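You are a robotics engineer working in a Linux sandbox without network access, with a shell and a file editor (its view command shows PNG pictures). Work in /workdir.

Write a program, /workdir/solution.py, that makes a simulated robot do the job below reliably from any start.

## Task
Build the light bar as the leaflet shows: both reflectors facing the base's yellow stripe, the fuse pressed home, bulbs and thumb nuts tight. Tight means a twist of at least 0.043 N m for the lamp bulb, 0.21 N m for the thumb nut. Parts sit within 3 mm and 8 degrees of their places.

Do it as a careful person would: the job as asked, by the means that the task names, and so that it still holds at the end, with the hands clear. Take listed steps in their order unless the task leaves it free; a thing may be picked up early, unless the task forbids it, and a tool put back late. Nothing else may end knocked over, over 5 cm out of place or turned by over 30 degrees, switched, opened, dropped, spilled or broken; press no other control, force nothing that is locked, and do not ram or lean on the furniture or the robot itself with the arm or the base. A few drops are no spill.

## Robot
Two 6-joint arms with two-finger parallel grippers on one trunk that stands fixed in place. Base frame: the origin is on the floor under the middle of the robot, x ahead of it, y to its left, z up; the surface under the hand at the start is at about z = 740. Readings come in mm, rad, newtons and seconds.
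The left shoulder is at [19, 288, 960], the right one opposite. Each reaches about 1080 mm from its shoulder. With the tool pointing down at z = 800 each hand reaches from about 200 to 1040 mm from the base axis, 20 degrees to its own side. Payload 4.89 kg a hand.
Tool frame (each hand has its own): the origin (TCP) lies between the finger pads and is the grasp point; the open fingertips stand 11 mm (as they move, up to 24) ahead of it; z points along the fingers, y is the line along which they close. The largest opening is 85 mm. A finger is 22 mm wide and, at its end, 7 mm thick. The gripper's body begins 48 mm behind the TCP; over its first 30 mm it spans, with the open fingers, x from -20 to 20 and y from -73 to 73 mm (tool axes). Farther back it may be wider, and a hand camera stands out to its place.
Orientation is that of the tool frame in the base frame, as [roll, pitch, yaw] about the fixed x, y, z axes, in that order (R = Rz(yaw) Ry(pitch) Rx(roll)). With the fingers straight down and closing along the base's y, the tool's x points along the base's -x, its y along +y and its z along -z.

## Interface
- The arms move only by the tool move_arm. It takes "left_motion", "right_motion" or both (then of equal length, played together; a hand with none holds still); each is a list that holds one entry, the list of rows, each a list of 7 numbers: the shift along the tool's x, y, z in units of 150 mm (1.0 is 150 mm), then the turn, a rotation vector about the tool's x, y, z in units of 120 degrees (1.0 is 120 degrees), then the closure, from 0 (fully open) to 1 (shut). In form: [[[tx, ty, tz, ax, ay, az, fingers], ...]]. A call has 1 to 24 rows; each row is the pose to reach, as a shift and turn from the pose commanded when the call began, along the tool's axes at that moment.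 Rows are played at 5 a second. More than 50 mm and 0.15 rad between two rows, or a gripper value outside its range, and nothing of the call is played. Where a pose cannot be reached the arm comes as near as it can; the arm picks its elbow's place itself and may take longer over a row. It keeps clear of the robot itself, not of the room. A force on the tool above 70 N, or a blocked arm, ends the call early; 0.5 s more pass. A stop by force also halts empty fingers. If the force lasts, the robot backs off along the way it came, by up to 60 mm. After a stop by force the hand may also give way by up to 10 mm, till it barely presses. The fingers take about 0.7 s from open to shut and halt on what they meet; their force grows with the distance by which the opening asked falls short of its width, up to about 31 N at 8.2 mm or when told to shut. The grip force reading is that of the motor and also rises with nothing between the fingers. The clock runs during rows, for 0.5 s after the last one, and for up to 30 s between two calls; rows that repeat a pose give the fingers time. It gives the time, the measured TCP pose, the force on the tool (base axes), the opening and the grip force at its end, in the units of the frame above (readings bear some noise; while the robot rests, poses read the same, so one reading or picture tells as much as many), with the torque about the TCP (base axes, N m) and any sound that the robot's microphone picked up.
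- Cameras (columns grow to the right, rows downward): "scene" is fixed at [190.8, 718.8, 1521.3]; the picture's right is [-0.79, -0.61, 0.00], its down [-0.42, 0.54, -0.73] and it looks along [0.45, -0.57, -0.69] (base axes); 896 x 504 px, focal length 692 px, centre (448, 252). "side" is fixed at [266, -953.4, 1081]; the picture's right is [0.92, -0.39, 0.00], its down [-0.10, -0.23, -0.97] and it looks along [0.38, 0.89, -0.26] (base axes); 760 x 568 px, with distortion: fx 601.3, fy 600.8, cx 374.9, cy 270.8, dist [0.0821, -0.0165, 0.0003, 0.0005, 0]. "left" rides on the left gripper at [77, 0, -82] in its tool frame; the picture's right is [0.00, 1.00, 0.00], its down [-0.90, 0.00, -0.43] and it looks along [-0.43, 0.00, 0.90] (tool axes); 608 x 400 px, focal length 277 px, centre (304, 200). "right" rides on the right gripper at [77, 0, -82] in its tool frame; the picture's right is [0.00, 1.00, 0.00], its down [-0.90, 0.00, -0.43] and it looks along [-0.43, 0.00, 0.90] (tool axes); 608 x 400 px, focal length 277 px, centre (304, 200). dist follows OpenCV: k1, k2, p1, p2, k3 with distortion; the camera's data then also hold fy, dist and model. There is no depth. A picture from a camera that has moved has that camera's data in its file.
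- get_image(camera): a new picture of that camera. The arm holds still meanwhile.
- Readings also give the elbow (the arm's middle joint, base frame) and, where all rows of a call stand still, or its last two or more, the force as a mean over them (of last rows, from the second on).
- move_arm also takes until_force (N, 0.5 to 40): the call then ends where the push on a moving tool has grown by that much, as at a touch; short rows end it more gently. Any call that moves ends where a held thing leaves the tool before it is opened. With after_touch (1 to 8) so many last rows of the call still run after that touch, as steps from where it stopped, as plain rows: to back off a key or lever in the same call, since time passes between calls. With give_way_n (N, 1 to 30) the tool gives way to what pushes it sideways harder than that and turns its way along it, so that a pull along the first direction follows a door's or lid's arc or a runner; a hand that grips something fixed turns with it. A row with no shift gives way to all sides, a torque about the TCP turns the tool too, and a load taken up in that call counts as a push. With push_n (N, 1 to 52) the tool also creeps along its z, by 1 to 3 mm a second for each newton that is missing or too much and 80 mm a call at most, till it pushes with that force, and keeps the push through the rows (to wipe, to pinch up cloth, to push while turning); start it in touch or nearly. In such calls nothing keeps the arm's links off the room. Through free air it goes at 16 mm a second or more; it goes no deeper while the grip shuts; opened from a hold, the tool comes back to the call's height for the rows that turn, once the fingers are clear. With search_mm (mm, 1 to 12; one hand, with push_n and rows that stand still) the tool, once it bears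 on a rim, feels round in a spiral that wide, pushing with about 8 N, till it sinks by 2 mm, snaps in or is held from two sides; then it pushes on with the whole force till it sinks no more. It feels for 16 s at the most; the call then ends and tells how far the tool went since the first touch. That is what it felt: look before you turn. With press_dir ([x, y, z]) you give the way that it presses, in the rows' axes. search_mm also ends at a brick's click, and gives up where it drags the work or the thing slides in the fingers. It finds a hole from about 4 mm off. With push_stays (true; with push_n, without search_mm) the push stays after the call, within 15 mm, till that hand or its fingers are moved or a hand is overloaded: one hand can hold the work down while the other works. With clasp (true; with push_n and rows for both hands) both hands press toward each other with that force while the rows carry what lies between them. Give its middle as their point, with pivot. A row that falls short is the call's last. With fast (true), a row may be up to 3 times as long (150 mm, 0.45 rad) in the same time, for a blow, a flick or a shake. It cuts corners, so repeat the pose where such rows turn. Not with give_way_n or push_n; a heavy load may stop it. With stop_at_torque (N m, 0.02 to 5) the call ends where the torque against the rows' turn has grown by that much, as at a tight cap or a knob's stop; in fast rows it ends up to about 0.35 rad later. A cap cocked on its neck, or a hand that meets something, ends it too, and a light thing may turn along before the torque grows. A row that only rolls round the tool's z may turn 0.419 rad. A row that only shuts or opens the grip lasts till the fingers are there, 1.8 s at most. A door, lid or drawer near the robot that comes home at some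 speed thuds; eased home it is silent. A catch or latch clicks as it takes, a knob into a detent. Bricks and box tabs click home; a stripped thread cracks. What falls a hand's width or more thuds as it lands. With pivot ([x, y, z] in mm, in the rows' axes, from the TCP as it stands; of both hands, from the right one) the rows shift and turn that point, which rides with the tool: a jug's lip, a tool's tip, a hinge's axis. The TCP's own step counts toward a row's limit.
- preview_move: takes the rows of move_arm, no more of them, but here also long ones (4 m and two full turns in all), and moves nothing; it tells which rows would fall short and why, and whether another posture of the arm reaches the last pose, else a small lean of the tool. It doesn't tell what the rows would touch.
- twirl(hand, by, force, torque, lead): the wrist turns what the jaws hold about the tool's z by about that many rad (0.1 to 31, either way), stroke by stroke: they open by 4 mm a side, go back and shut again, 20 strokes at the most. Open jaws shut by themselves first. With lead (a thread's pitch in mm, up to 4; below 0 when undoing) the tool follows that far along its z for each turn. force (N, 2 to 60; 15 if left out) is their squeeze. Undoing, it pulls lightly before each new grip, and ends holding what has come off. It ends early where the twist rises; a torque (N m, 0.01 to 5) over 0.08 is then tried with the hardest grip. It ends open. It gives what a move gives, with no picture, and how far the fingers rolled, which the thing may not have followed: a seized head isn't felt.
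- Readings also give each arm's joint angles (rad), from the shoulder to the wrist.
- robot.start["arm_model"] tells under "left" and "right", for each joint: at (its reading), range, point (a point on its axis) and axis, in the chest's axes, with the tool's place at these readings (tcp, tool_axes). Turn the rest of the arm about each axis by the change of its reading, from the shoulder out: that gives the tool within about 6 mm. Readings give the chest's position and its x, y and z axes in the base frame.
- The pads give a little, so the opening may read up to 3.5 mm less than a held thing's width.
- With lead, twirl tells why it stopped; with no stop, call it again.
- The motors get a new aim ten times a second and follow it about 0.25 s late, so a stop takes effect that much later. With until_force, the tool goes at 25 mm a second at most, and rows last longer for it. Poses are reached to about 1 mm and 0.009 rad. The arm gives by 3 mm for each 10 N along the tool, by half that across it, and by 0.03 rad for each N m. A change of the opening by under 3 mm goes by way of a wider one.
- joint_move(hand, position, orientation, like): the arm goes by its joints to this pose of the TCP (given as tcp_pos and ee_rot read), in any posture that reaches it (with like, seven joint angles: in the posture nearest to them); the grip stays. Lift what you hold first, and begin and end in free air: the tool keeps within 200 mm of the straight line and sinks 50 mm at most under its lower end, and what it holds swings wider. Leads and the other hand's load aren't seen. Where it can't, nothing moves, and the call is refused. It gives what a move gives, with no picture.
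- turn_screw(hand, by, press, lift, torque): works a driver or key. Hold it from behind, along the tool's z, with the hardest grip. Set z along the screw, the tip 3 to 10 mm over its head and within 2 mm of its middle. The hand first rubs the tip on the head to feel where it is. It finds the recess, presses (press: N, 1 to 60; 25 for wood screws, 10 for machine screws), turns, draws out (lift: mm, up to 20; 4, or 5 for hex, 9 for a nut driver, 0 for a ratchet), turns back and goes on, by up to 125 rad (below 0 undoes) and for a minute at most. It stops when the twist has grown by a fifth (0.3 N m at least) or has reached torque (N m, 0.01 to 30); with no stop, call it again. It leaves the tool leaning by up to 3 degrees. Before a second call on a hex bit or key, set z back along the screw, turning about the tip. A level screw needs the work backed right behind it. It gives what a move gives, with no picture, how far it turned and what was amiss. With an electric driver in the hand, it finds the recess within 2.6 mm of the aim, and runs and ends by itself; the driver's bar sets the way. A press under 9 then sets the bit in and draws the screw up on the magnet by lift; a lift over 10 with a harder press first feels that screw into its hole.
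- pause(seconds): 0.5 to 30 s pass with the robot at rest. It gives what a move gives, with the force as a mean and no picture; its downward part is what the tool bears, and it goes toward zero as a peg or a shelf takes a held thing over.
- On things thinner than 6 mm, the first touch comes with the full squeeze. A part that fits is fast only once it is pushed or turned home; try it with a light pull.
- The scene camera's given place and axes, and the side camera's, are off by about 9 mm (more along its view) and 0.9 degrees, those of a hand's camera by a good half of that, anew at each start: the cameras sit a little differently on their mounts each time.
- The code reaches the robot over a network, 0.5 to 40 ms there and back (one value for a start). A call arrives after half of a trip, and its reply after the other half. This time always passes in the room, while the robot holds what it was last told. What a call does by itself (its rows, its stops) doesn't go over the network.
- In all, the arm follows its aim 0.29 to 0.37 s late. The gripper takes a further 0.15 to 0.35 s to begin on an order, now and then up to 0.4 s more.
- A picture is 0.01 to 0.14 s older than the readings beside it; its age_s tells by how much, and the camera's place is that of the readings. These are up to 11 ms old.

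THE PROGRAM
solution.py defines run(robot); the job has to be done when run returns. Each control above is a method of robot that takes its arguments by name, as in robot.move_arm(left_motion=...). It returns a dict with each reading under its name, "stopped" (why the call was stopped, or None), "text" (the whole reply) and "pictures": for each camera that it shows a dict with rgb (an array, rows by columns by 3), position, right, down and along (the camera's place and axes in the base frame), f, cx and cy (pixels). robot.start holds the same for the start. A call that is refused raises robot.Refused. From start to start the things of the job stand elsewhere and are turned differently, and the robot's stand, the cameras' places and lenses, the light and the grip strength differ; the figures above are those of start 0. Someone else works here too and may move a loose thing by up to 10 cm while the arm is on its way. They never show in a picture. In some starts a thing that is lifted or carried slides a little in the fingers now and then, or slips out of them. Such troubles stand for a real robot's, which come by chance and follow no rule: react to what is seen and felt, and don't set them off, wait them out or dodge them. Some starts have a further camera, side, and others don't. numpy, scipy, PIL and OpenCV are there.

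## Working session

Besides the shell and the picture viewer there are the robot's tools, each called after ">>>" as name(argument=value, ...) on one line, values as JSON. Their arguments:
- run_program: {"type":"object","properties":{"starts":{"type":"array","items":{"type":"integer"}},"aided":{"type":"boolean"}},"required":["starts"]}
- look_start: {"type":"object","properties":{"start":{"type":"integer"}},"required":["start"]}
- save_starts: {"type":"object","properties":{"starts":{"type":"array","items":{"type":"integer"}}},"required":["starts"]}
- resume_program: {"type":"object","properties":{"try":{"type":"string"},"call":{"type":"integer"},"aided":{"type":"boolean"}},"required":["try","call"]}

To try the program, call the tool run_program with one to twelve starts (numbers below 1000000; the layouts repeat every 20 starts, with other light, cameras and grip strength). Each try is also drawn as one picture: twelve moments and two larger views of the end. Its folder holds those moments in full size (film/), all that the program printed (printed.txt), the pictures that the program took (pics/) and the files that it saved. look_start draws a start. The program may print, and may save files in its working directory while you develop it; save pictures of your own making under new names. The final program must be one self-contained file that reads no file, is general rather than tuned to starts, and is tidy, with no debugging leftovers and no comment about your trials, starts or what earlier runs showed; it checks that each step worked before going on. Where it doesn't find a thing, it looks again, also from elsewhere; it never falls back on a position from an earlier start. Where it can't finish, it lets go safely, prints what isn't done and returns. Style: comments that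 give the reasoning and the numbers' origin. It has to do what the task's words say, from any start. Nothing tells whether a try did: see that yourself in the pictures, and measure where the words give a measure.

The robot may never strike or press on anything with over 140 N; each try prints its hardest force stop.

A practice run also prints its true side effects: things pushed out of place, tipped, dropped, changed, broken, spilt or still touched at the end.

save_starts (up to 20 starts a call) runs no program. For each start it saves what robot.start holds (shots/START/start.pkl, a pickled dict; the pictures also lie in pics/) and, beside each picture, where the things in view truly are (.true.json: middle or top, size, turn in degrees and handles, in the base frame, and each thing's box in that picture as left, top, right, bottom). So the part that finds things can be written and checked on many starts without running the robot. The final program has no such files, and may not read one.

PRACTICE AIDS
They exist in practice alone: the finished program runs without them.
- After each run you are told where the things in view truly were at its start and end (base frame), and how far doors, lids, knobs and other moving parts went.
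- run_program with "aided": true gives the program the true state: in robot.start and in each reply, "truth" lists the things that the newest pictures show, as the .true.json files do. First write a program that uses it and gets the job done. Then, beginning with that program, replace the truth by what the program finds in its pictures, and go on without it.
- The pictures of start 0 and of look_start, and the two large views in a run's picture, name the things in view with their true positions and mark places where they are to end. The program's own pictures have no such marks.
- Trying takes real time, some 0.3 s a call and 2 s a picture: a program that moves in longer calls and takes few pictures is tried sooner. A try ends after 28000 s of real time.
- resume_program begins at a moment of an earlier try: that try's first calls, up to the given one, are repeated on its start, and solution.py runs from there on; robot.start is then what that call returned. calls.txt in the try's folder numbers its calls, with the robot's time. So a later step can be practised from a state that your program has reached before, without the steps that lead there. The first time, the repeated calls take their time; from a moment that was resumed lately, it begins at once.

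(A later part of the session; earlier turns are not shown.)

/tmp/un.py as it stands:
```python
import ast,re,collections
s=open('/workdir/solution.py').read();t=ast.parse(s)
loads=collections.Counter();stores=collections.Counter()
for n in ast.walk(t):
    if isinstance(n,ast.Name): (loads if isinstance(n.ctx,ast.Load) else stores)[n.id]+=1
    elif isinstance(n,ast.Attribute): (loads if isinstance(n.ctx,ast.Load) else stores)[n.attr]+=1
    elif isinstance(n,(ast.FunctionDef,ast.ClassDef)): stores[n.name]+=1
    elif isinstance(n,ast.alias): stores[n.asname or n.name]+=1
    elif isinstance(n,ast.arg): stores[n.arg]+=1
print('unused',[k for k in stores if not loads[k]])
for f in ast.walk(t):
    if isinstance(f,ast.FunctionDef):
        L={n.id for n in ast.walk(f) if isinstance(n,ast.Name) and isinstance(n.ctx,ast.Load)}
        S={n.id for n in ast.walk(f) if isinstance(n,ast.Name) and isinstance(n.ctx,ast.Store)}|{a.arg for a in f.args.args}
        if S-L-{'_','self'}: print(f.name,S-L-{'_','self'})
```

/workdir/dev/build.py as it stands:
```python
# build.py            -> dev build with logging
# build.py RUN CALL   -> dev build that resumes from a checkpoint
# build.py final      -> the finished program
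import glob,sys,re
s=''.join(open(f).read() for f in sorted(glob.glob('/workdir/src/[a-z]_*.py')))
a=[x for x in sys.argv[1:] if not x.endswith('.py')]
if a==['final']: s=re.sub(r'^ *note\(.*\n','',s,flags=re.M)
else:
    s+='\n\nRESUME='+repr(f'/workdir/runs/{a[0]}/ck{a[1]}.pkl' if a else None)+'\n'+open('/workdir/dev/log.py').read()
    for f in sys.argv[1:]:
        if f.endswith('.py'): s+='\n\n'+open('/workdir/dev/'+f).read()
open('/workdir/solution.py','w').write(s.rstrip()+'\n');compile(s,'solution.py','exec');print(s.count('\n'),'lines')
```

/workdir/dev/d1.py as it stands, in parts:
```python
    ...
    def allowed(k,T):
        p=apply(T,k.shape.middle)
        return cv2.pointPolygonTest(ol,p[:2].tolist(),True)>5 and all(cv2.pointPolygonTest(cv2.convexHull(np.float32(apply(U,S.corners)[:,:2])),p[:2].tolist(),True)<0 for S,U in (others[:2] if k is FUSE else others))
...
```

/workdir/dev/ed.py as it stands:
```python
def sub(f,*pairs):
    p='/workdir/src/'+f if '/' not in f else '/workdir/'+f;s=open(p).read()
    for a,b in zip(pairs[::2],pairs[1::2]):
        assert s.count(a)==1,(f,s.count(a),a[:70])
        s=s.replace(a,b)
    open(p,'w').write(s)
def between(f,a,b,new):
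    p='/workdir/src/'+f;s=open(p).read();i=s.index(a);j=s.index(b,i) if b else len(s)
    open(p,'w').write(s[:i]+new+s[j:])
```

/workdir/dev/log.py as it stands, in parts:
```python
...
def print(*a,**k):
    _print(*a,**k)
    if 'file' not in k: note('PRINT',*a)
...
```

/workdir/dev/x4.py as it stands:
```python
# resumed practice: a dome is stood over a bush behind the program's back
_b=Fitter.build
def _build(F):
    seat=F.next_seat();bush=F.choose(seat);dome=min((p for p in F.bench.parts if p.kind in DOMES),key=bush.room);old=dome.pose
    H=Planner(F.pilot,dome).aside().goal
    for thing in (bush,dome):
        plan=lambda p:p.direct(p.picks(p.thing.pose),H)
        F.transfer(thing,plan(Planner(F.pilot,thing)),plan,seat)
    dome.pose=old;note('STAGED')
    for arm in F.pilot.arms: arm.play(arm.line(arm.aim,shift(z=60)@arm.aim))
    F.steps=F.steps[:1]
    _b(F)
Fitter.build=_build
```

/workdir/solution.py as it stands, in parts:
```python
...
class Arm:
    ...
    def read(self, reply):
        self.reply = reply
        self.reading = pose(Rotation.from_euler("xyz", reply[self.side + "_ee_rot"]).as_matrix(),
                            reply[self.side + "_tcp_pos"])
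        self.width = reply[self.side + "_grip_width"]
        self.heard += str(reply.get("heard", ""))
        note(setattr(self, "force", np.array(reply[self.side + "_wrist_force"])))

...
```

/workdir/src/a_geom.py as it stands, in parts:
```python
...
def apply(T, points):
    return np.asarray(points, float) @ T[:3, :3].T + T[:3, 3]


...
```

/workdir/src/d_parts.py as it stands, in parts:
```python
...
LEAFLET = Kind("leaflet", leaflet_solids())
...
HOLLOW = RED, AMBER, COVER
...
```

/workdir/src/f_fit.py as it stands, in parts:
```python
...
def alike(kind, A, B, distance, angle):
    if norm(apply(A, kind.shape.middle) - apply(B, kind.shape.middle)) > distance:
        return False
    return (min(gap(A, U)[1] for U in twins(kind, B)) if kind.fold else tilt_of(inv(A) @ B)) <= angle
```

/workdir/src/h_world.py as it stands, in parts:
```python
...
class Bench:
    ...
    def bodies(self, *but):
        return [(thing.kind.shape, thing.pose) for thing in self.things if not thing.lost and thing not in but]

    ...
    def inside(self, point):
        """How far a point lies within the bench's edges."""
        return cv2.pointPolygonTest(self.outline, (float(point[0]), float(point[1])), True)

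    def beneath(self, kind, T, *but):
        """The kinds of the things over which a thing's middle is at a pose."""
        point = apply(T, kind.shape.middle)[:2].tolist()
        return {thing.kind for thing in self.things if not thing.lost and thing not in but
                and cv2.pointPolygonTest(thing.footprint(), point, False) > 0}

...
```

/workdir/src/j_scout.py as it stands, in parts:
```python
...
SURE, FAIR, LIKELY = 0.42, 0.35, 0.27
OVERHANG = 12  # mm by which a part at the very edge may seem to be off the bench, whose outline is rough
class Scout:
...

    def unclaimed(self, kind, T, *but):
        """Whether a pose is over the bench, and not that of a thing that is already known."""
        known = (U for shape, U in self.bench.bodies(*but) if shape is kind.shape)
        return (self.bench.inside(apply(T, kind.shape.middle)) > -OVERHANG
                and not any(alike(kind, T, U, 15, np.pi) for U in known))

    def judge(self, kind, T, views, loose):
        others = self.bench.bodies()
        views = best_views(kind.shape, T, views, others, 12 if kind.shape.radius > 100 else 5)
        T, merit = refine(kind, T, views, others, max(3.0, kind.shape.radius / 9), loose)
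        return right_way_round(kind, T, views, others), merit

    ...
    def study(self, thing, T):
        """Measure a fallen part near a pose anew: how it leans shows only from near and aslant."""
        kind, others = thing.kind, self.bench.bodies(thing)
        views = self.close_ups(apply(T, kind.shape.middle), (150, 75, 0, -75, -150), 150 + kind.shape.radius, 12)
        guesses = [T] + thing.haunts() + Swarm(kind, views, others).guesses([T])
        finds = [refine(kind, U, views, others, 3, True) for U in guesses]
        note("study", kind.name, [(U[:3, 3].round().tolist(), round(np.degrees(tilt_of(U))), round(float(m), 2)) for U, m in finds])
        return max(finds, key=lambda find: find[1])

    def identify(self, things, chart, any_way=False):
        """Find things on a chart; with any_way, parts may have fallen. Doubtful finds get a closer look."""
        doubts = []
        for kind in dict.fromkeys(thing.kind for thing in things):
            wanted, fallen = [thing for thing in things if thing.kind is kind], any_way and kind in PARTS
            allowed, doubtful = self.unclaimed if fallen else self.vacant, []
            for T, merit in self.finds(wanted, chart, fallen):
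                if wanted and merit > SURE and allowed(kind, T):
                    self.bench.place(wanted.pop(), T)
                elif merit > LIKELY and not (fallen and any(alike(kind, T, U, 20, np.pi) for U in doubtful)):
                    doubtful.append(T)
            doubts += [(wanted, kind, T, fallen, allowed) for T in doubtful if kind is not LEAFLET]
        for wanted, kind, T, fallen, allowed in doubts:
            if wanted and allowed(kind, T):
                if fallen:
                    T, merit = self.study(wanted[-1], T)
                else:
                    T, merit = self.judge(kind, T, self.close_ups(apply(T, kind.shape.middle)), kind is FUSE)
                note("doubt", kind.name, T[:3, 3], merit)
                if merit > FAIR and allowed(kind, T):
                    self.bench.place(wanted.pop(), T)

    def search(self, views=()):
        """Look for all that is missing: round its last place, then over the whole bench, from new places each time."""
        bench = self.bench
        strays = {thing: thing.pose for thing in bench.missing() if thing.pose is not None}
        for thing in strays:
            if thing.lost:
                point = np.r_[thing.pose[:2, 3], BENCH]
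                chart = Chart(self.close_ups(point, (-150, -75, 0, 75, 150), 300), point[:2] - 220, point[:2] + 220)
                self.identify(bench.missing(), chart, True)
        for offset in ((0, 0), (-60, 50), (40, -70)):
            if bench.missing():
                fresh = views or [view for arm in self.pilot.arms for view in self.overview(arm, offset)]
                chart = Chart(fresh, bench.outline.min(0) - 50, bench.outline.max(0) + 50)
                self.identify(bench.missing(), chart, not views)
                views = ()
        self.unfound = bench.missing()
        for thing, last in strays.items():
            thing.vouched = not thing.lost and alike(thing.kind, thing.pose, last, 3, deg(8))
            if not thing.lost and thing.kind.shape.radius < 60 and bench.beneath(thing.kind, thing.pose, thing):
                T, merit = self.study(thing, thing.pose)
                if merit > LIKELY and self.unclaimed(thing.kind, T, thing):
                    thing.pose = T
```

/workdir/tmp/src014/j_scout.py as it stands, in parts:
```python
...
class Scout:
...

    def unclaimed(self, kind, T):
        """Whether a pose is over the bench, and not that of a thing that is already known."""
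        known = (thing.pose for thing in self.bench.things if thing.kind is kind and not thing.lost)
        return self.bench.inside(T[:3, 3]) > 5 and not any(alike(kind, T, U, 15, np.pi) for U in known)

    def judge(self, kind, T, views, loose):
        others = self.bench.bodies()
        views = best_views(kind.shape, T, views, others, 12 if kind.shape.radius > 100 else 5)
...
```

```bash
cd /workdir/runs/019_start210; sed -n '/STAGED/,$p' log.txt | grep "PRINT\|stopped\|=====\|## move\|finds bush\|finds .* dome\|SEATED" | cut -c1-220
```

```text
## ===== bush 0
139 move_arm right 8 {'until_force': 6} t=232.5 [957.5, -630.9, 858.8] [-3.137, 0.171, 2.658] F [-0.6, 0.1, 1.1] M [0.0, 0.01, 0.03] w 31.8 0.1 stopped in row 7 (right hand): the force on the tool changed by as much as w
## PRINT Trying again: the right hand has met something.
## finds amber dome [([962.0, -631.0, 739.0], 0, 0.63), ([962.0, -631.0, 739.0], 0, 0.58), ([963.0, -651.0, 751.0], 15, 0.28), ([955.0, -647.0, 750.0], 8, 0.27), ([970.0, -559.0, 830.0], 90, 0.18)]
## finds bush [([959.0, -225.0, 825.0], 108, 0.38), ([970.0, -215.0, 825.0], 75, 0.38), ([969.0, -237.0, 825.0], 75, 0.3), ([950.0, -242.0, 754.0], 0, 0.12), ([786.0, -215.0, 753.0], 16, 0.06)]
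## finds bush [([966.0, -633.0, 865.0], 101, 0.11), ([965.0, -624.0, 863.0], 80, 0.11), ([957.0, -637.0, 864.0], 88, 0.11), ([957.0, -624.0, 863.0], 78, 0.08), ([961.0, -632.0, 740.0], 0, 0.0)]
## finds bush [([983.0, -254.0, 871.0], 80, 0.43), ([960.0, -631.0, 740.0], 0, 0.41), ([934.0, -189.0, 774.0], 108, 0.3), ([930.0, -178.0, 773.0], 115, 0.3), ([927.0, -198.0, 777.0], 57, 0.27)]
## ===== bush 1
## PRINT Trying again: the bush is not where it was.
## finds bush [([1028.0, -113.0, 925.0], 87, 0.39), ([998.0, -60.0, 889.0], 112, 0.31), ([937.0, -94.0, 775.0], 95, 0.27), ([1022.0, -112.0, 907.0], 73, 0.25), ([984.0, -254.0, 871.0], 80, 0.11)]
## ===== bush 2
## PRINT Trying again: the bush lies where neither hand can take it.
## finds bush [([935.0, -218.0, 772.0], 101, 0.3), ([931.0, -184.0, 781.0], 90, 0.29), ([943.0, -155.0, 781.0], 91, 0.28), ([1072.0, -111.0, 1017.0], 70, 0.25), ([807.0, -236.0, 754.0], 0, 0.14)]
## ===== bush 3
## PRINT Trying again: the bush lies where neither hand can take it.
## finds bush [([943.0, -162.0, 782.0], 90, 0.33), ([951.0, -118.0, 785.0], 80, 0.33), ([943.0, -115.0, 781.0], 91, 0.3), ([940.0, -187.0, 778.0], 92, 0.27), ([807.0, -236.0, 754.0], 0, 0.14)]
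## ===== bush 4
## PRINT Trying again: the bush is not where it was.
## finds bush [([1079.0, -149.0, 1013.0], 56, 0.31), ([1026.0, -82.0, 925.0], 95, 0.3), ([930.0, -189.0, 776.0], 89, 0.28), ([946.0, -98.0, 781.0], 90, 0.26), ([1018.0, -153.0, 913.0], 67, 0.12)]
## finds bush [([981.0, -65.0, 851.0], 114, 0.47), ([937.0, -113.0, 764.0], 116, 0.4), ([978.0, -51.0, 850.0], 138, 0.39), ([972.0, -43.0, 845.0], 51, 0.38), ([1015.0, -154.0, 913.0], 67, 0.2)]
## ===== bush 5
## move right 0.23 32.6 0.0 0.0 [ 806.76 -236.11  754.  ]
## SEATED bush True [ 0.01 -0.2  -0.  ] 90.1
## ===== bush 0
## PRINT Trying again: the bush is not where it was.
## finds bush [([970.0, -69.0, 843.0], 50, 0.29), ([982.0, -65.0, 851.0], 114, 0.28), ([1009.0, -202.0, 918.0], 36, 0.25), ([979.0, -70.0, 849.0], 121, 0.25), ([974.0, -61.0, 848.0], 67, 0.24)]
## ===== bush 1
## PRINT Trying again: the bush lies where neither hand can take it.
## finds bush [([788.0, -82.0, 779.0], 69, 0.48), ([937.0, -90.0, 781.0], 89, 0.27), ([931.0, -178.0, 781.0], 93, 0.25), ([934.0, -113.0, 780.0], 92, 0.25), ([1016.0, -163.0, 928.0], 43, 0.17)]
## ===== bush 2
## PRINT Trying again: the bush is not where it was.
## finds bush [([621.0, 8.0, 756.0], 4, 0.27), ([621.0, 10.0, 754.0], 0, 0.26), ([766.0, -78.0, 754.0], 0, 0.12), ([614.0, -14.0, 754.0], 0, 0.06), ([650.0, -78.0, 757.0], 56, 0.06)]
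## finds bush [([619.0, 11.0, 755.0], 0, 0.28), ([618.0, -39.0, 756.0], 4, 0.22), ([821.0, -27.0, 754.0], 0, 0.08), ([650.0, -79.0, 757.0], 56, 0.07), ([917.0, -139.0, 754.0], 0, 0.06)]
## finds bush [([1016.0, 21.0, 914.0], 38, 0.57), ([971.0, -69.0, 845.0], 59, 0.46), ([980.0, -72.0, 851.0], 122, 0.44), ([619.0, 13.0, 755.0], 1, 0.26), ([766.0, -79.0, 754.0], 0, 0.13)]
## ===== bush 3
## PRINT Trying again: the bush lies where neither hand can take it.
## finds bush [([949.0, -91.0, 775.0], 81, 0.31), ([944.0, -68.0, 789.0], 94, 0.27), ([954.0, -2.0, 754.0], 0, 0.24), ([1089.0, 23.0, 1007.0], 46, 0.15), ([822.0, -27.0, 754.0], 0, 0.14)]
## ===== bush 4
## PRINT Trying again: the bush lies where neither hand can take it.
## finds bush [([1066.0, -161.0, 1014.0], 55, 0.47), ([783.0, -80.0, 765.0], 57, 0.34), ([980.0, -6.0, 851.0], 79, 0.32), ([985.0, -8.0, 851.0], 112, 0.28), ([1009.0, -154.0, 916.0], 40, 0.15)]
## ===== bush 5
## PRINT Trying again: the bush is not where it was.
## finds bush [([1050.0, -187.0, 994.0], 71, 0.49), ([1064.0, -213.0, 1015.0], 59, 0.34), ([975.0, -65.0, 849.0], 77, 0.29), ([1012.0, -178.0, 922.0], 90, 0.28), ([1018.0, -180.0, 922.0], 107, 0.13)]
## ===== bush 6
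## PRINT Trying again: the bush is not where it was.
## finds bush [([1016.0, -205.0, 933.0], 80, 0.44), ([966.0, -123.0, 822.0], 119, 0.24), ([936.0, -210.0, 789.0], 95, 0.2), ([811.0, -236.0, 785.0], 34, 0.18), ([817.0, -234.0, 792.0], 141, 0.17)]
## ===== bush 7
## PRINT Trying again: the bush lies where neither hand can take it.
## finds bush [([944.0, -165.0, 783.0], 98, 0.34), ([979.0, -190.0, 852.0], 107, 0.32), ([1072.0, -107.0, 1018.0], 139, 0.17), ([1077.0, -97.0, 1014.0], 138, 0.16), ([821.0, -26.0, 754.0], 0, 0.15)]
## ===== bush 8
## PRINT Trying again: the bush is not where it was.
## finds bush [([1010.0, -189.0, 920.0], 33, 0.5), ([788.0, -81.0, 779.0], 67, 0.46), ([779.0, -81.0, 782.0], 111, 0.43), ([1048.0, -54.0, 981.0], 108, 0.35), ([959.0, 86.0, 754.0], 0, 0.18)]
## ===== bush 9
## PRINT Trying again: the bush lies where neither hand can take it.
## finds bush [([1033.0, -243.0, 966.0], 98, 0.33), ([985.0, -64.0, 854.0], 106, 0.32), ([1067.0, -219.0, 1018.0], 140, 0.22), ([1080.0, -91.0, 1011.0], 43, 0.14), ([821.0, -27.0, 754.0], 0, 0.13)]
## ===== bush 10
## PRINT Trying again: the bush lies where neither hand can take it.
## finds bush [([786.0, -85.0, 779.0], 68, 0.34), ([942.0, -156.0, 776.0], 88, 0.3), ([961.0, -118.0, 827.0], 96, 0.25), ([1021.0, -170.0, 936.0], 136, 0.19), ([1008.0, -163.0, 917.0], 70, 0.12)]
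## finds bush [([981.0, -35.0, 849.0], 125, 0.47), ([965.0, -173.0, 842.0], 41, 0.41), ([935.0, -84.0, 771.0], 116, 0.34), ([934.0, -75.0, 777.0], 45, 0.29), ([822.0, -26.0, 754.0], 0, 0.09)]
## ===== bush 11
## PRINT Trying again: the bush lies where neither hand can take it.
## finds bush [([1032.0, -61.0, 940.0], 118, 0.34), ([960.0, 89.0, 745.0], 9, 0.3), ([976.0, -5.0, 848.0], 64, 0.29), ([986.0, 1.0, 851.0], 116, 0.24), ([784.0, -80.0, 771.0], 62, 0.22)]
## ===== bush 12
## PRINT Stopping: no way was found to fit the bush.
## PRINT Not fitted: bush, gear, gear, motor, motor, bulb, bulb, reflector, reflector, fuse, mirror, red dome, amber dome, cover, thumb nut, thumb nut.
## PRINT real 1440 cpu 510 MB 740
```

```bash
cd /workdir/runs; python - <<'EOF'
import glob,re,ast
for f in sorted(glob.glob('01[4-9]*/log.txt')):
    out=[]
    for l in open(f):
        if l.startswith('## study'):
            n=l[9:l.index('[')].strip();L=ast.literal_eval(l[l.index('['):]);b=max(L,key=lambda x:x[2]);out.append(f'{n} {[int(v) for v in b[0]]} t{b[1]} {b[2]}')
    if out: print(f,len(out));print('  '+'; '.join(out))
EOF
```

```text
015_start120/log.txt 1
  motor [752, 13, 760] t17 0.48
017_start212/log.txt 1
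  bush [591, -372, 740] t0 0.67
019_start210/log.txt 32
  bush [985, -105, 845] t84 0.27; bush [1086, -194, 1004] t13 0.37; bush [1061, -212, 1011] t44 0.25; bush [1017, -207, 927] t127 0.41; bush [1076, -139, 1008] t17 0.31; bush [943, -152, 764] t89 0.39; bush [1018, -153, 913] t67 0.48; bush [1083, -90, 1007] t26 0.3; bush [973, -81, 847] t73 0.27; bush [945, -211, 782] t88 0.31; bush [982, -65, 851] t114 0.26; bush [1053, -69, 981] t10 0.41; bush [1015, -163, 928] t43 0.38; bush [650, -78, 757] t56 0.3; bush [619, 12, 755] t1 0.2; bush [619, 11, 755] t0 0.21; bush [1079, -37, 1005] t1 0.4; bush [983, -66, 852] t112 0.4; bush [1009, -155, 916] t40 0.28; bush [1017, -181, 922] t107 0.29; bush [936, -209, 789] t95 0.43; bush [1072, -102, 1011] t24 0.3; bush [932, -172, 778] t90 0.42; bush [990, -38, 849] t78 0.37; bush [1081, -90, 1007] t14 0.46; bush [933, -186, 757] t98 0.51; bush [1008, -164, 917] t70 0.3; bush [769, -80, 780] t90 0.31; bush [977, -169, 855] t124 0.28; bush [1018, 10, 915] t20 0.24; bush [1078, -163, 1006] t17 0.53; bush [1063, -161, 1010] t42 0.28
```

```bash
cd /workdir/dev; cat > /tmp/e.py <<'EOF'
from ed import *
between('j_scout.py','''    def unclaimed(''','''    def judge(''','''    def unclaimed(self, kind, T):
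        """Whether a part can have fallen to a pose that no known one has. The leaflet only bears pictures of parts."""
        known = (U for shape, U in self.bench.bodies() if shape is kind.shape)
        return (self.bench.inside(apply(T, kind.shape.middle)) > -OVERHANG
                and LEAFLET not in self.bench.beneath(kind, T) and not any(alike(kind, T, U, 15, np.pi) for U in known))

''')
sub('j_scout.py',
'''                if wanted and merit > SURE and allowed(kind, T):
''','''                # On top of other things, their edges can pass for those of a small part.
                perched = fallen and kind not in HOLLOW and self.bench.beneath(kind, T)
                if wanted and merit > SURE and allowed(kind, T) and not perched:
''',
'''        kind, others = thing.kind, self.bench.bodies(thing)
''','''        kind, others = thing.kind, self.bench.bodies()
''',
'''        return max(finds, key=lambda find: find[1])
''','''        return max(finds, key=lambda find: find[1] * self.unclaimed(kind, find[0]))
''',
'''            if not thing.lost and thing.kind.shape.radius < 60 and bench.beneath(thing.kind, thing.pose, thing):
                T, merit = self.study(thing, thing.pose)
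                if merit > LIKELY and self.unclaimed(thing.kind, T, thing):
                    thing.pose = T
''','')
EOF
PYTHONPATH=. python /tmp/e.py; python build.py 017_start210 92 x4.py; cat > ms.py <<'EOF'
# merits by kind and use
import glob,re,sys,collections,numpy as np
D=collections.defaultdict(list)
for f in [f for a in sys.argv[1:] for f in glob.glob(f'/workdir/runs/{a}*/log.txt')]:
    L=[l for l in open(f) if l.startswith('## ') and not l.startswith(('## view','## ways'))]
    for a,b in zip(L,L[1:]):
        if a.startswith(('## sight','## held','## studs')):
            n=a[3:a.index('[')].strip();D[n+(' seated' if b.startswith(('## SEATED','## CHECKED')) else '')].append((float(a.split()[-1]),f.split('/')[3][-3:]))
for k,v in sorted(D.items()): v.sort();print(f'{k:28} n={len(v):3} med {v[len(v)//2][0]:.2f} low',*[f'{m}({s})' for m,s in v[:5]])
EOF
python ms.py 017 013
```

```text
2336 lines
held amber dome              n= 83 med 0.56 low 0.23(103) 0.26(103) 0.27(103) 0.28(103) 0.3(103)
held bulb                    n=117 med 0.44 low 0.22(113) 0.28(100) 0.3(116) 0.32(100) 0.32(116)
held bush                    n= 91 med 0.54 low 0.14(101) 0.41(104) 0.46(104) 0.46(218) 0.47(115)
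held cover                   n= 96 med 0.56 low 0.08(104) 0.09(104) 0.1(104) 0.28(103) 0.43(116)
held fuse                    n= 53 med 0.55 low 0.14(113) 0.14(215) 0.21(215) 0.24(218) 0.28(115)
held gear                    n= 86 med 0.60 low 0.29(105) 0.32(105) 0.36(114) 0.51(112) 0.53(112)
held mirror                  n= 41 med 0.48 low 0.31(115) 0.33(103) 0.35(216) 0.35(219) 0.37(218)
held motor                   n=100 med 0.53 low 0.17(116) 0.23(112) 0.29(104) 0.32(113) 0.34(113)
held red dome                n= 38 med 0.56 low 0.29(214) 0.41(213) 0.44(213) 0.45(214) 0.5(100)
held reflector               n=173 med 0.51 low 0.14(104) 0.25(105) 0.27(211) 0.28(210) 0.3(113)
held thumb nut               n= 76 med 0.45 low 0.15(105) 0.35(103) 0.38(103) 0.4(100) 0.4(103)
sight amber dome             n= 41 med 0.69 low 0.53(114) 0.58(102) 0.59(211) 0.6(114) 0.6(114)
sight amber dome seated      n= 40 med 0.62 low 0.23(103) 0.42(100) 0.42(103) 0.52(211) 0.53(114)
sight base                   n=1186 med 0.65 low 0.0(115) 0.0(218) 0.09(211) 0.12(115) 0.12(211)
sight bulb                   n= 91 med 0.64 low 0.4(103) 0.45(104) 0.48(117) 0.49(113) 0.49(116)
sight bulb seated            n= 40 med 0.62 low 0.49(213) 0.57(103) 0.57(216) 0.58(103) 0.58(104)
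sight bush                   n= 74 med 0.64 low 0.0(113) 0.0(215) 0.33(101) 0.58(101) 0.58(115)
sight bush seated            n= 44 med 0.60 low 0.53(114) 0.53(211) 0.57(112) 0.57(215) 0.57(217)
sight cover                  n= 41 med 0.59 low 0.04(104) 0.5(104) 0.53(104) 0.53(104) 0.54(211)
sight cover seated           n= 28 med 0.58 low 0.45(112) 0.46(102) 0.52(102) 0.52(102) 0.52(105)
sight fuse                   n= 48 med 0.63 low 0.33(113) 0.35(218) 0.37(213) 0.39(213) 0.41(218)
sight fuse seated            n= 20 med 0.61 low 0.54(100) 0.55(103) 0.55(218) 0.57(215) 0.57(217)
sight gear                   n=114 med 0.59 low 0.0(100) 0.0(219) 0.07(112) 0.27(105) 0.28(105)
sight gear seated            n= 43 med 0.58 low 0.3(105) 0.54(101) 0.54(217) 0.55(100) 0.55(104)
sight holder                 n= 16 med 0.60 low 0.46(104) 0.5(104) 0.54(103) 0.57(116) 0.58(100)
sight mirror                 n= 33 med 0.52 low 0.32(115) 0.37(218) 0.4(104) 0.41(219) 0.42(115)
sight mirror seated          n= 74 med 0.61 low 0.27(102) 0.5(102) 0.51(200) 0.51(219) 0.52(103)
sight motor                  n= 74 med 0.63 low 0.0(216) 0.44(101) 0.47(102) 0.49(104) 0.5(116)
sight motor seated           n=166 med 0.49 low 0.01(104) 0.22(104) 0.24(102) 0.24(112) 0.24(112)
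sight red dome               n= 25 med 0.73 low 0.65(213) 0.66(112) 0.67(113) 0.67(113) 0.68(100)
sight red dome seated        n= 96 med 0.59 low 0.11(104) 0.11(104) 0.11(104) 0.11(104) 0.11(104)
sight reflector              n= 94 med 0.59 low 0.07(113) 0.23(104) 0.36(112) 0.42(113) 0.46(117)
sight reflector seated       n= 83 med 0.48 low 0.0(104) 0.24(102) 0.35(100) 0.36(211) 0.36(218)
sight thumb nut              n= 50 med 0.53 low 0.0(114) 0.47(116) 0.48(105) 0.48(214) 0.5(105)
sight thumb nut seated       n= 36 med 0.52 low 0.26(103) 0.29(104) 0.39(100) 0.4(103) 0.45(100)
studs                        n=290 med 0.49 low 0.0(105) 0.04(113) 0.07(211) 0.1(215) 0.14(105)
```

>>> resume_program(try="017_start210", call=92)

```text
start 210: the program ran to its end; ended at 1847 s after 829 calls; force stops 0; side effects: none; picture: runs/020_start210/film.png
truly, at the start (base frame, mm): light bar base middle [815.0, -133.0, 802.0], turned -94.0 degrees; thrust bush middle [691.0, -193.0, 745.0], turned -137.0 degrees; gear wheel middle [587.0, 190.0, 749.0], turned -112.0 degrees; worm motor middle [714.0, 102.0, 749.0], turned 83.0 degrees; lamp reflector middle [642.0, 323.0, 770.0], turned 170.0 degrees; lens dome middle [799.0, 306.0, 794.0], turned 135.0 degrees; thrust bush middle [684.0, -73.0, 745.0], turned -13.0 degrees; gear wheel middle [593.0, -353.0, 749.0], turned 165.0 degrees; worm motor middle [589.0, -460.0, 749.0], turned -38.0 degrees; lamp reflector middle [617.0, -541.0, 770.0], turned 88.0 degrees; lens dome middle [962.0, -433.0, 794.0], turned 4.0 degrees; diamond mirror middle [877.0, 114.0, 775.0], turned -110.0 degrees; centre cover middle [743.0, -463.0, 790.0], turned 7.0 degrees; lamp bulb middle [563.0, -69.0, 764.0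], turned -170.0 degrees; thumb nut middle [603.0, -177.0, 748.0], turned 142.0 degrees; lamp bulb middle [555.0, -142.0, 764.0], turned 122.0 degrees
truly, at the end (base frame, mm): light bar base middle [815.0, -133.0, 802.0], turned -94.0 degrees; thrust bush middle [822.0, -27.0, 759.0], turned 161.0 degrees; gear wheel middle [587.0, 190.0, 749.0], turned -112.0 degrees; worm motor middle [714.0, 102.0, 749.0], turned 83.0 degrees; lamp reflector middle [642.0, 323.0, 770.0], turned 170.0 degrees; lens dome middle [799.0, 306.0, 794.0], turned 135.0 degrees; thrust bush middle [808.0, -237.0, 759.0], turned -29.0 degrees; gear wheel middle [593.0, -353.0, 749.0], turned 165.0 degrees; worm motor middle [589.0, -460.0, 749.0], turned -38.0 degrees; lamp reflector middle [617.0, -541.0, 770.0], turned 88.0 degrees; lens dome middle [997.0, -436.0, 794.0], turned 4.0 degrees; diamond mirror middle [877.0, 114.0, 775.0], turned -110.0 degrees; centre cover middle [743.0, -463.0, 790.0], turned 7.0 degrees; lamp bulb middle [563.0, -69.0, 764.0], turned -170.0 degrees; thumb nut middle [603.0, -177.0, 748.0], turned 142.0 degrees; lamp bulb middle [555.0, -142.0, 764.0], turned 122.0 degrees
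Trying again: the right hand has met something.
Not fitted: gear, gear, motor, motor, bulb, bulb, reflector, reflector, fuse, mirror, red dome, amber dome, cover, thumb nut, thumb nut.
real 1209 cpu 334 MB 741
```

```bash
cd /workdir/runs/020_start210; sed -n '/STAGED/,$p' log.txt | grep "PRINT\|stopped\|=====\|## move\|finds bush\|finds .* dome\|SEATED\|doubt" | cut -c1-200 | head -40
```

```text
## ===== bush 0
139 move_arm right 8 {'until_force': 6} t=232.1 [957.6, -632.9, 858.8] [-3.134, 0.173, 2.893] F [-0.6, 0.0, 0.5] M [0.0, 0.02, 0.0] w 31.6 0.8 stopped in row 7 (right hand): the force on the tool chan
## PRINT Trying again: the right hand has met something.
## finds amber dome [([961.0, -632.0, 739.0], 0, 0.61), ([957.0, -558.0, 805.0], 83, 0.42), ([958.0, -647.0, 748.0], 7, 0.27), ([951.0, -657.0, 753.0], 11, 0.21), ([973.0, -658.0, 816.0], 90, 0.21)]
## finds bush [([993.0, -258.0, 879.0], 74, 0.3), ([981.0, -253.0, 847.0], 63, 0.28), ([969.0, -221.0, 820.0], 66, 0.27), ([981.0, -251.0, 871.0], 119, 0.21), ([786.0, -216.0, 754.0], 11, 0.07)]
## doubt bush [ 992.18 -259.31  878.63] 0.0715574145149329
## doubt bush [ 806.57 -236.75  754.  ] 0.07069672585362057
## finds bush [([1030.0, -619.0, 840.0], 55, 0.08), ([962.0, -636.0, 857.0], 84, 0.07), ([957.0, -625.0, 863.0], 83, 0.07), ([958.0, -634.0, 865.0], 100, 0.07), ([960.0, -631.0, 740.0], 0, 0.0)]
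## finds bush [([960.0, -631.0, 740.0], 0, 0.44), ([925.0, -86.0, 768.0], 64, 0.42), ([924.0, -108.0, 768.0], 65, 0.38), ([927.0, -156.0, 767.0], 66, 0.31), ([974.0, -236.0, 865.0], 101, 0.29)]
## doubt bush [ 954.91 -636.03  863.95] 0.07375251598696082
## doubt bush [ 807.24 -235.94  754.  ] 0.06423910206849884
## doubt bush [ 924.57 -107.38  767.65] 0.07493379341481983
## doubt bush [ 927.24 -154.76  767.49] 0.08054682543294728
## finds bush [([967.0, -172.0, 842.0], 44, 0.32), ([967.0, -162.0, 844.0], 42, 0.32), ([960.0, -631.0, 740.0], 0, 0.32), ([937.0, -151.0, 764.0], 109, 0.3), ([930.0, -200.0, 765.0], 119, 0.23)]
## doubt bush [ 957.68 -626.38  863.86] 0.09154755571657039
## doubt bush [1014.83 -244.6   927.12] 0.18517518205249045
## finds bush [([961.0, -631.0, 740.0], 0, 0.41), ([921.0, -170.0, 766.0], 65, 0.36), ([921.0, -163.0, 765.0], 64, 0.33), ([920.0, -197.0, 766.0], 64, 0.32), ([920.0, -192.0, 766.0], 64, 0.32)]
## doubt bush [ 890.72 -660.46  850.59] 0.056434176950858034
## doubt bush [ 920.14 -170.45  765.83] 0.0872784744397899
## doubt bush [ 807.32 -236.02  754.  ] 0.07905935346168931
## ===== bush 1
## move right 0.23 32.6 0.0 0.0 [ 806.76 -236.11  754.  ]
## SEATED bush True [0.05 0.59 0.  ] 88.7
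## ===== bush 0
## finds bush [([942.0, -626.0, 864.0], 81, 0.1), ([956.0, -624.0, 863.0], 79, 0.1), ([957.0, -635.0, 865.0], 99, 0.09), ([962.0, -623.0, 863.0], 77, 0.05), ([960.0, -631.0, 740.0], 0, 0.0)]
## finds bush [([807.0, -236.0, 754.0], 0, 0.76), ([960.0, -631.0, 740.0], 0, 0.45), ([933.0, -209.0, 771.0], 106, 0.32), ([924.0, -180.0, 770.0], 70, 0.29), ([927.0, -124.0, 770.0], 69, 0.28)]
## doubt bush [ 959.08 -625.55  864.17] 0.1047830044442295
## doubt bush [ 932.46 -209.15  771.45] 0.11472803129598387
## doubt bush [ 923.38 -179.96  770.06] 0.09309977582389248
## doubt bush [ 926.9  -124.53  769.71] 0.09057087166014947
## finds bush [([807.0, -236.0, 754.0], 0, 0.74), ([973.0, -173.0, 850.0], 135, 0.35), ([936.0, -148.0, 767.0], 108, 0.27), ([960.0, -631.0, 740.0], 0, 0.2), ([806.0, -240.0, 785.0], 36, 0.19)]
## doubt bush [ 935.43 -148.67  767.29] 0.1082090101474922
## finds bush [([807.0, -236.0, 754.0], 0, 0.72), ([960.0, -631.0, 740.0], 0, 0.41), ([920.0, -161.0, 766.0], 63, 0.35), ([921.0, -194.0, 767.0], 67, 0.33), ([926.0, -122.0, 767.0], 68, 0.32)]
## doubt bush [ 959.67 -635.78  864.08] 0.09573712448036358
## doubt bush [ 920.01 -160.69  766.1 ] 0.0922790236586541
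## doubt bush [ 920.75 -193.1   766.87] 0.08727263706018402
## doubt bush [ 925.53 -121.67  766.83] 0.14314564208452643
## move right 0.47 12 10.0 10.0 [ 995.59 -434.15  740.42]
## ===== bush 1
## finds bush [([960.0, -632.0, 740.0], 0, 0.8), ([960.0, -632.0, 740.0], 0, 0.79), ([933.0, -632.0, 740.0], 0, 0.03), ([975.0, -608.0, 740.0], 0, 0.03), ([956.0, -604.0, 740.0], 0, 0.03)]
```

```bash
cd /workdir/dev; python build.py final; awk 'length>120' ../solution.py; python /tmp/un.py; wc ../solution.py; python -c "import ast;ast.parse(open('/workdir/solution.py').read())"; grep -n "open(\|pickle\|note(" ../solution.py | head; cp ../solution.py /workdir/tmp/final021.py; rm -rf /workdir/tmp/src021; cp -r /workdir/src /workdir/tmp/src021
```

```text
2227 lines
unused ['run', '__init__', '_']
  2227  14198 111851 ../solution.py
```

```bash
cd /workdir; ls; ls dev src; cat dev/build.py
```

```text
dev
pics
runs
shots
solution.py
src
start0
tmp
dev:
ba.py
ba2.py
build.py
c1.py
c2.py
c3.py
cal.pkl
common.py
crop.py
cs.py
d1.py
d2.py
de.py
dr.py
e1.py
e2.py
e3.py
e4.py
e5.py
ed.py
ex.py
fv.py
h1.py
h2.py
k1.py
l1.py
lg.sh
log.py
m1.py
m2.py
m3.py
m4.py
mock.py
ms.py
mv.py
ns.py
p_base.pkl
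pm.py
sh.py
sl.py
st.py
sv.py
t1.py
t10.py
t11.py
t12.py
t2.py
t3.py
t4.py
t5.py
t6.py
t7.py
t8.py
t9.py
tri.py
v1.py
w1.py
w2.py
x1.py
x2.py
x3.py
x4.py
xlib.py

src:
a_geom.py
b_shape.py
c_hand.py
d_parts.py
e_view.py
f_fit.py
g_arm.py
h_world.py
i_plan.py
j_scout.py
k_handler.py
l_fitter.py
# build.py            -> dev build with logging
# build.py RUN CALL   -> dev build that resumes from a checkpoint
# build.py final      -> the finished program
import glob,sys,re
s=''.join(open(f).read() for f in sorted(glob.glob('/workdir/src/[a-z]_*.py')))
a=[x for x in sys.argv[1:] if not x.endswith('.py')]
if a==['final']: s=re.sub(r'^ *note\(.*\n','',s,flags=re.M)
else:
    s+='\n\nRESUME='+repr(f'/workdir/runs/{a[0]}/ck{a[1]}.pkl' if a else None)+'\n'+open('/workdir/dev/log.py').read()
    for f in sys.argv[1:]:
        if f.endswith('.py'): s+='\n\n'+open('/workdir/dev/'+f).read()
open('/workdir/solution.py','w').write(s.rstrip()+'\n');compile(s,'solution.py','exec');print(s.count('\n'),'lines')
```

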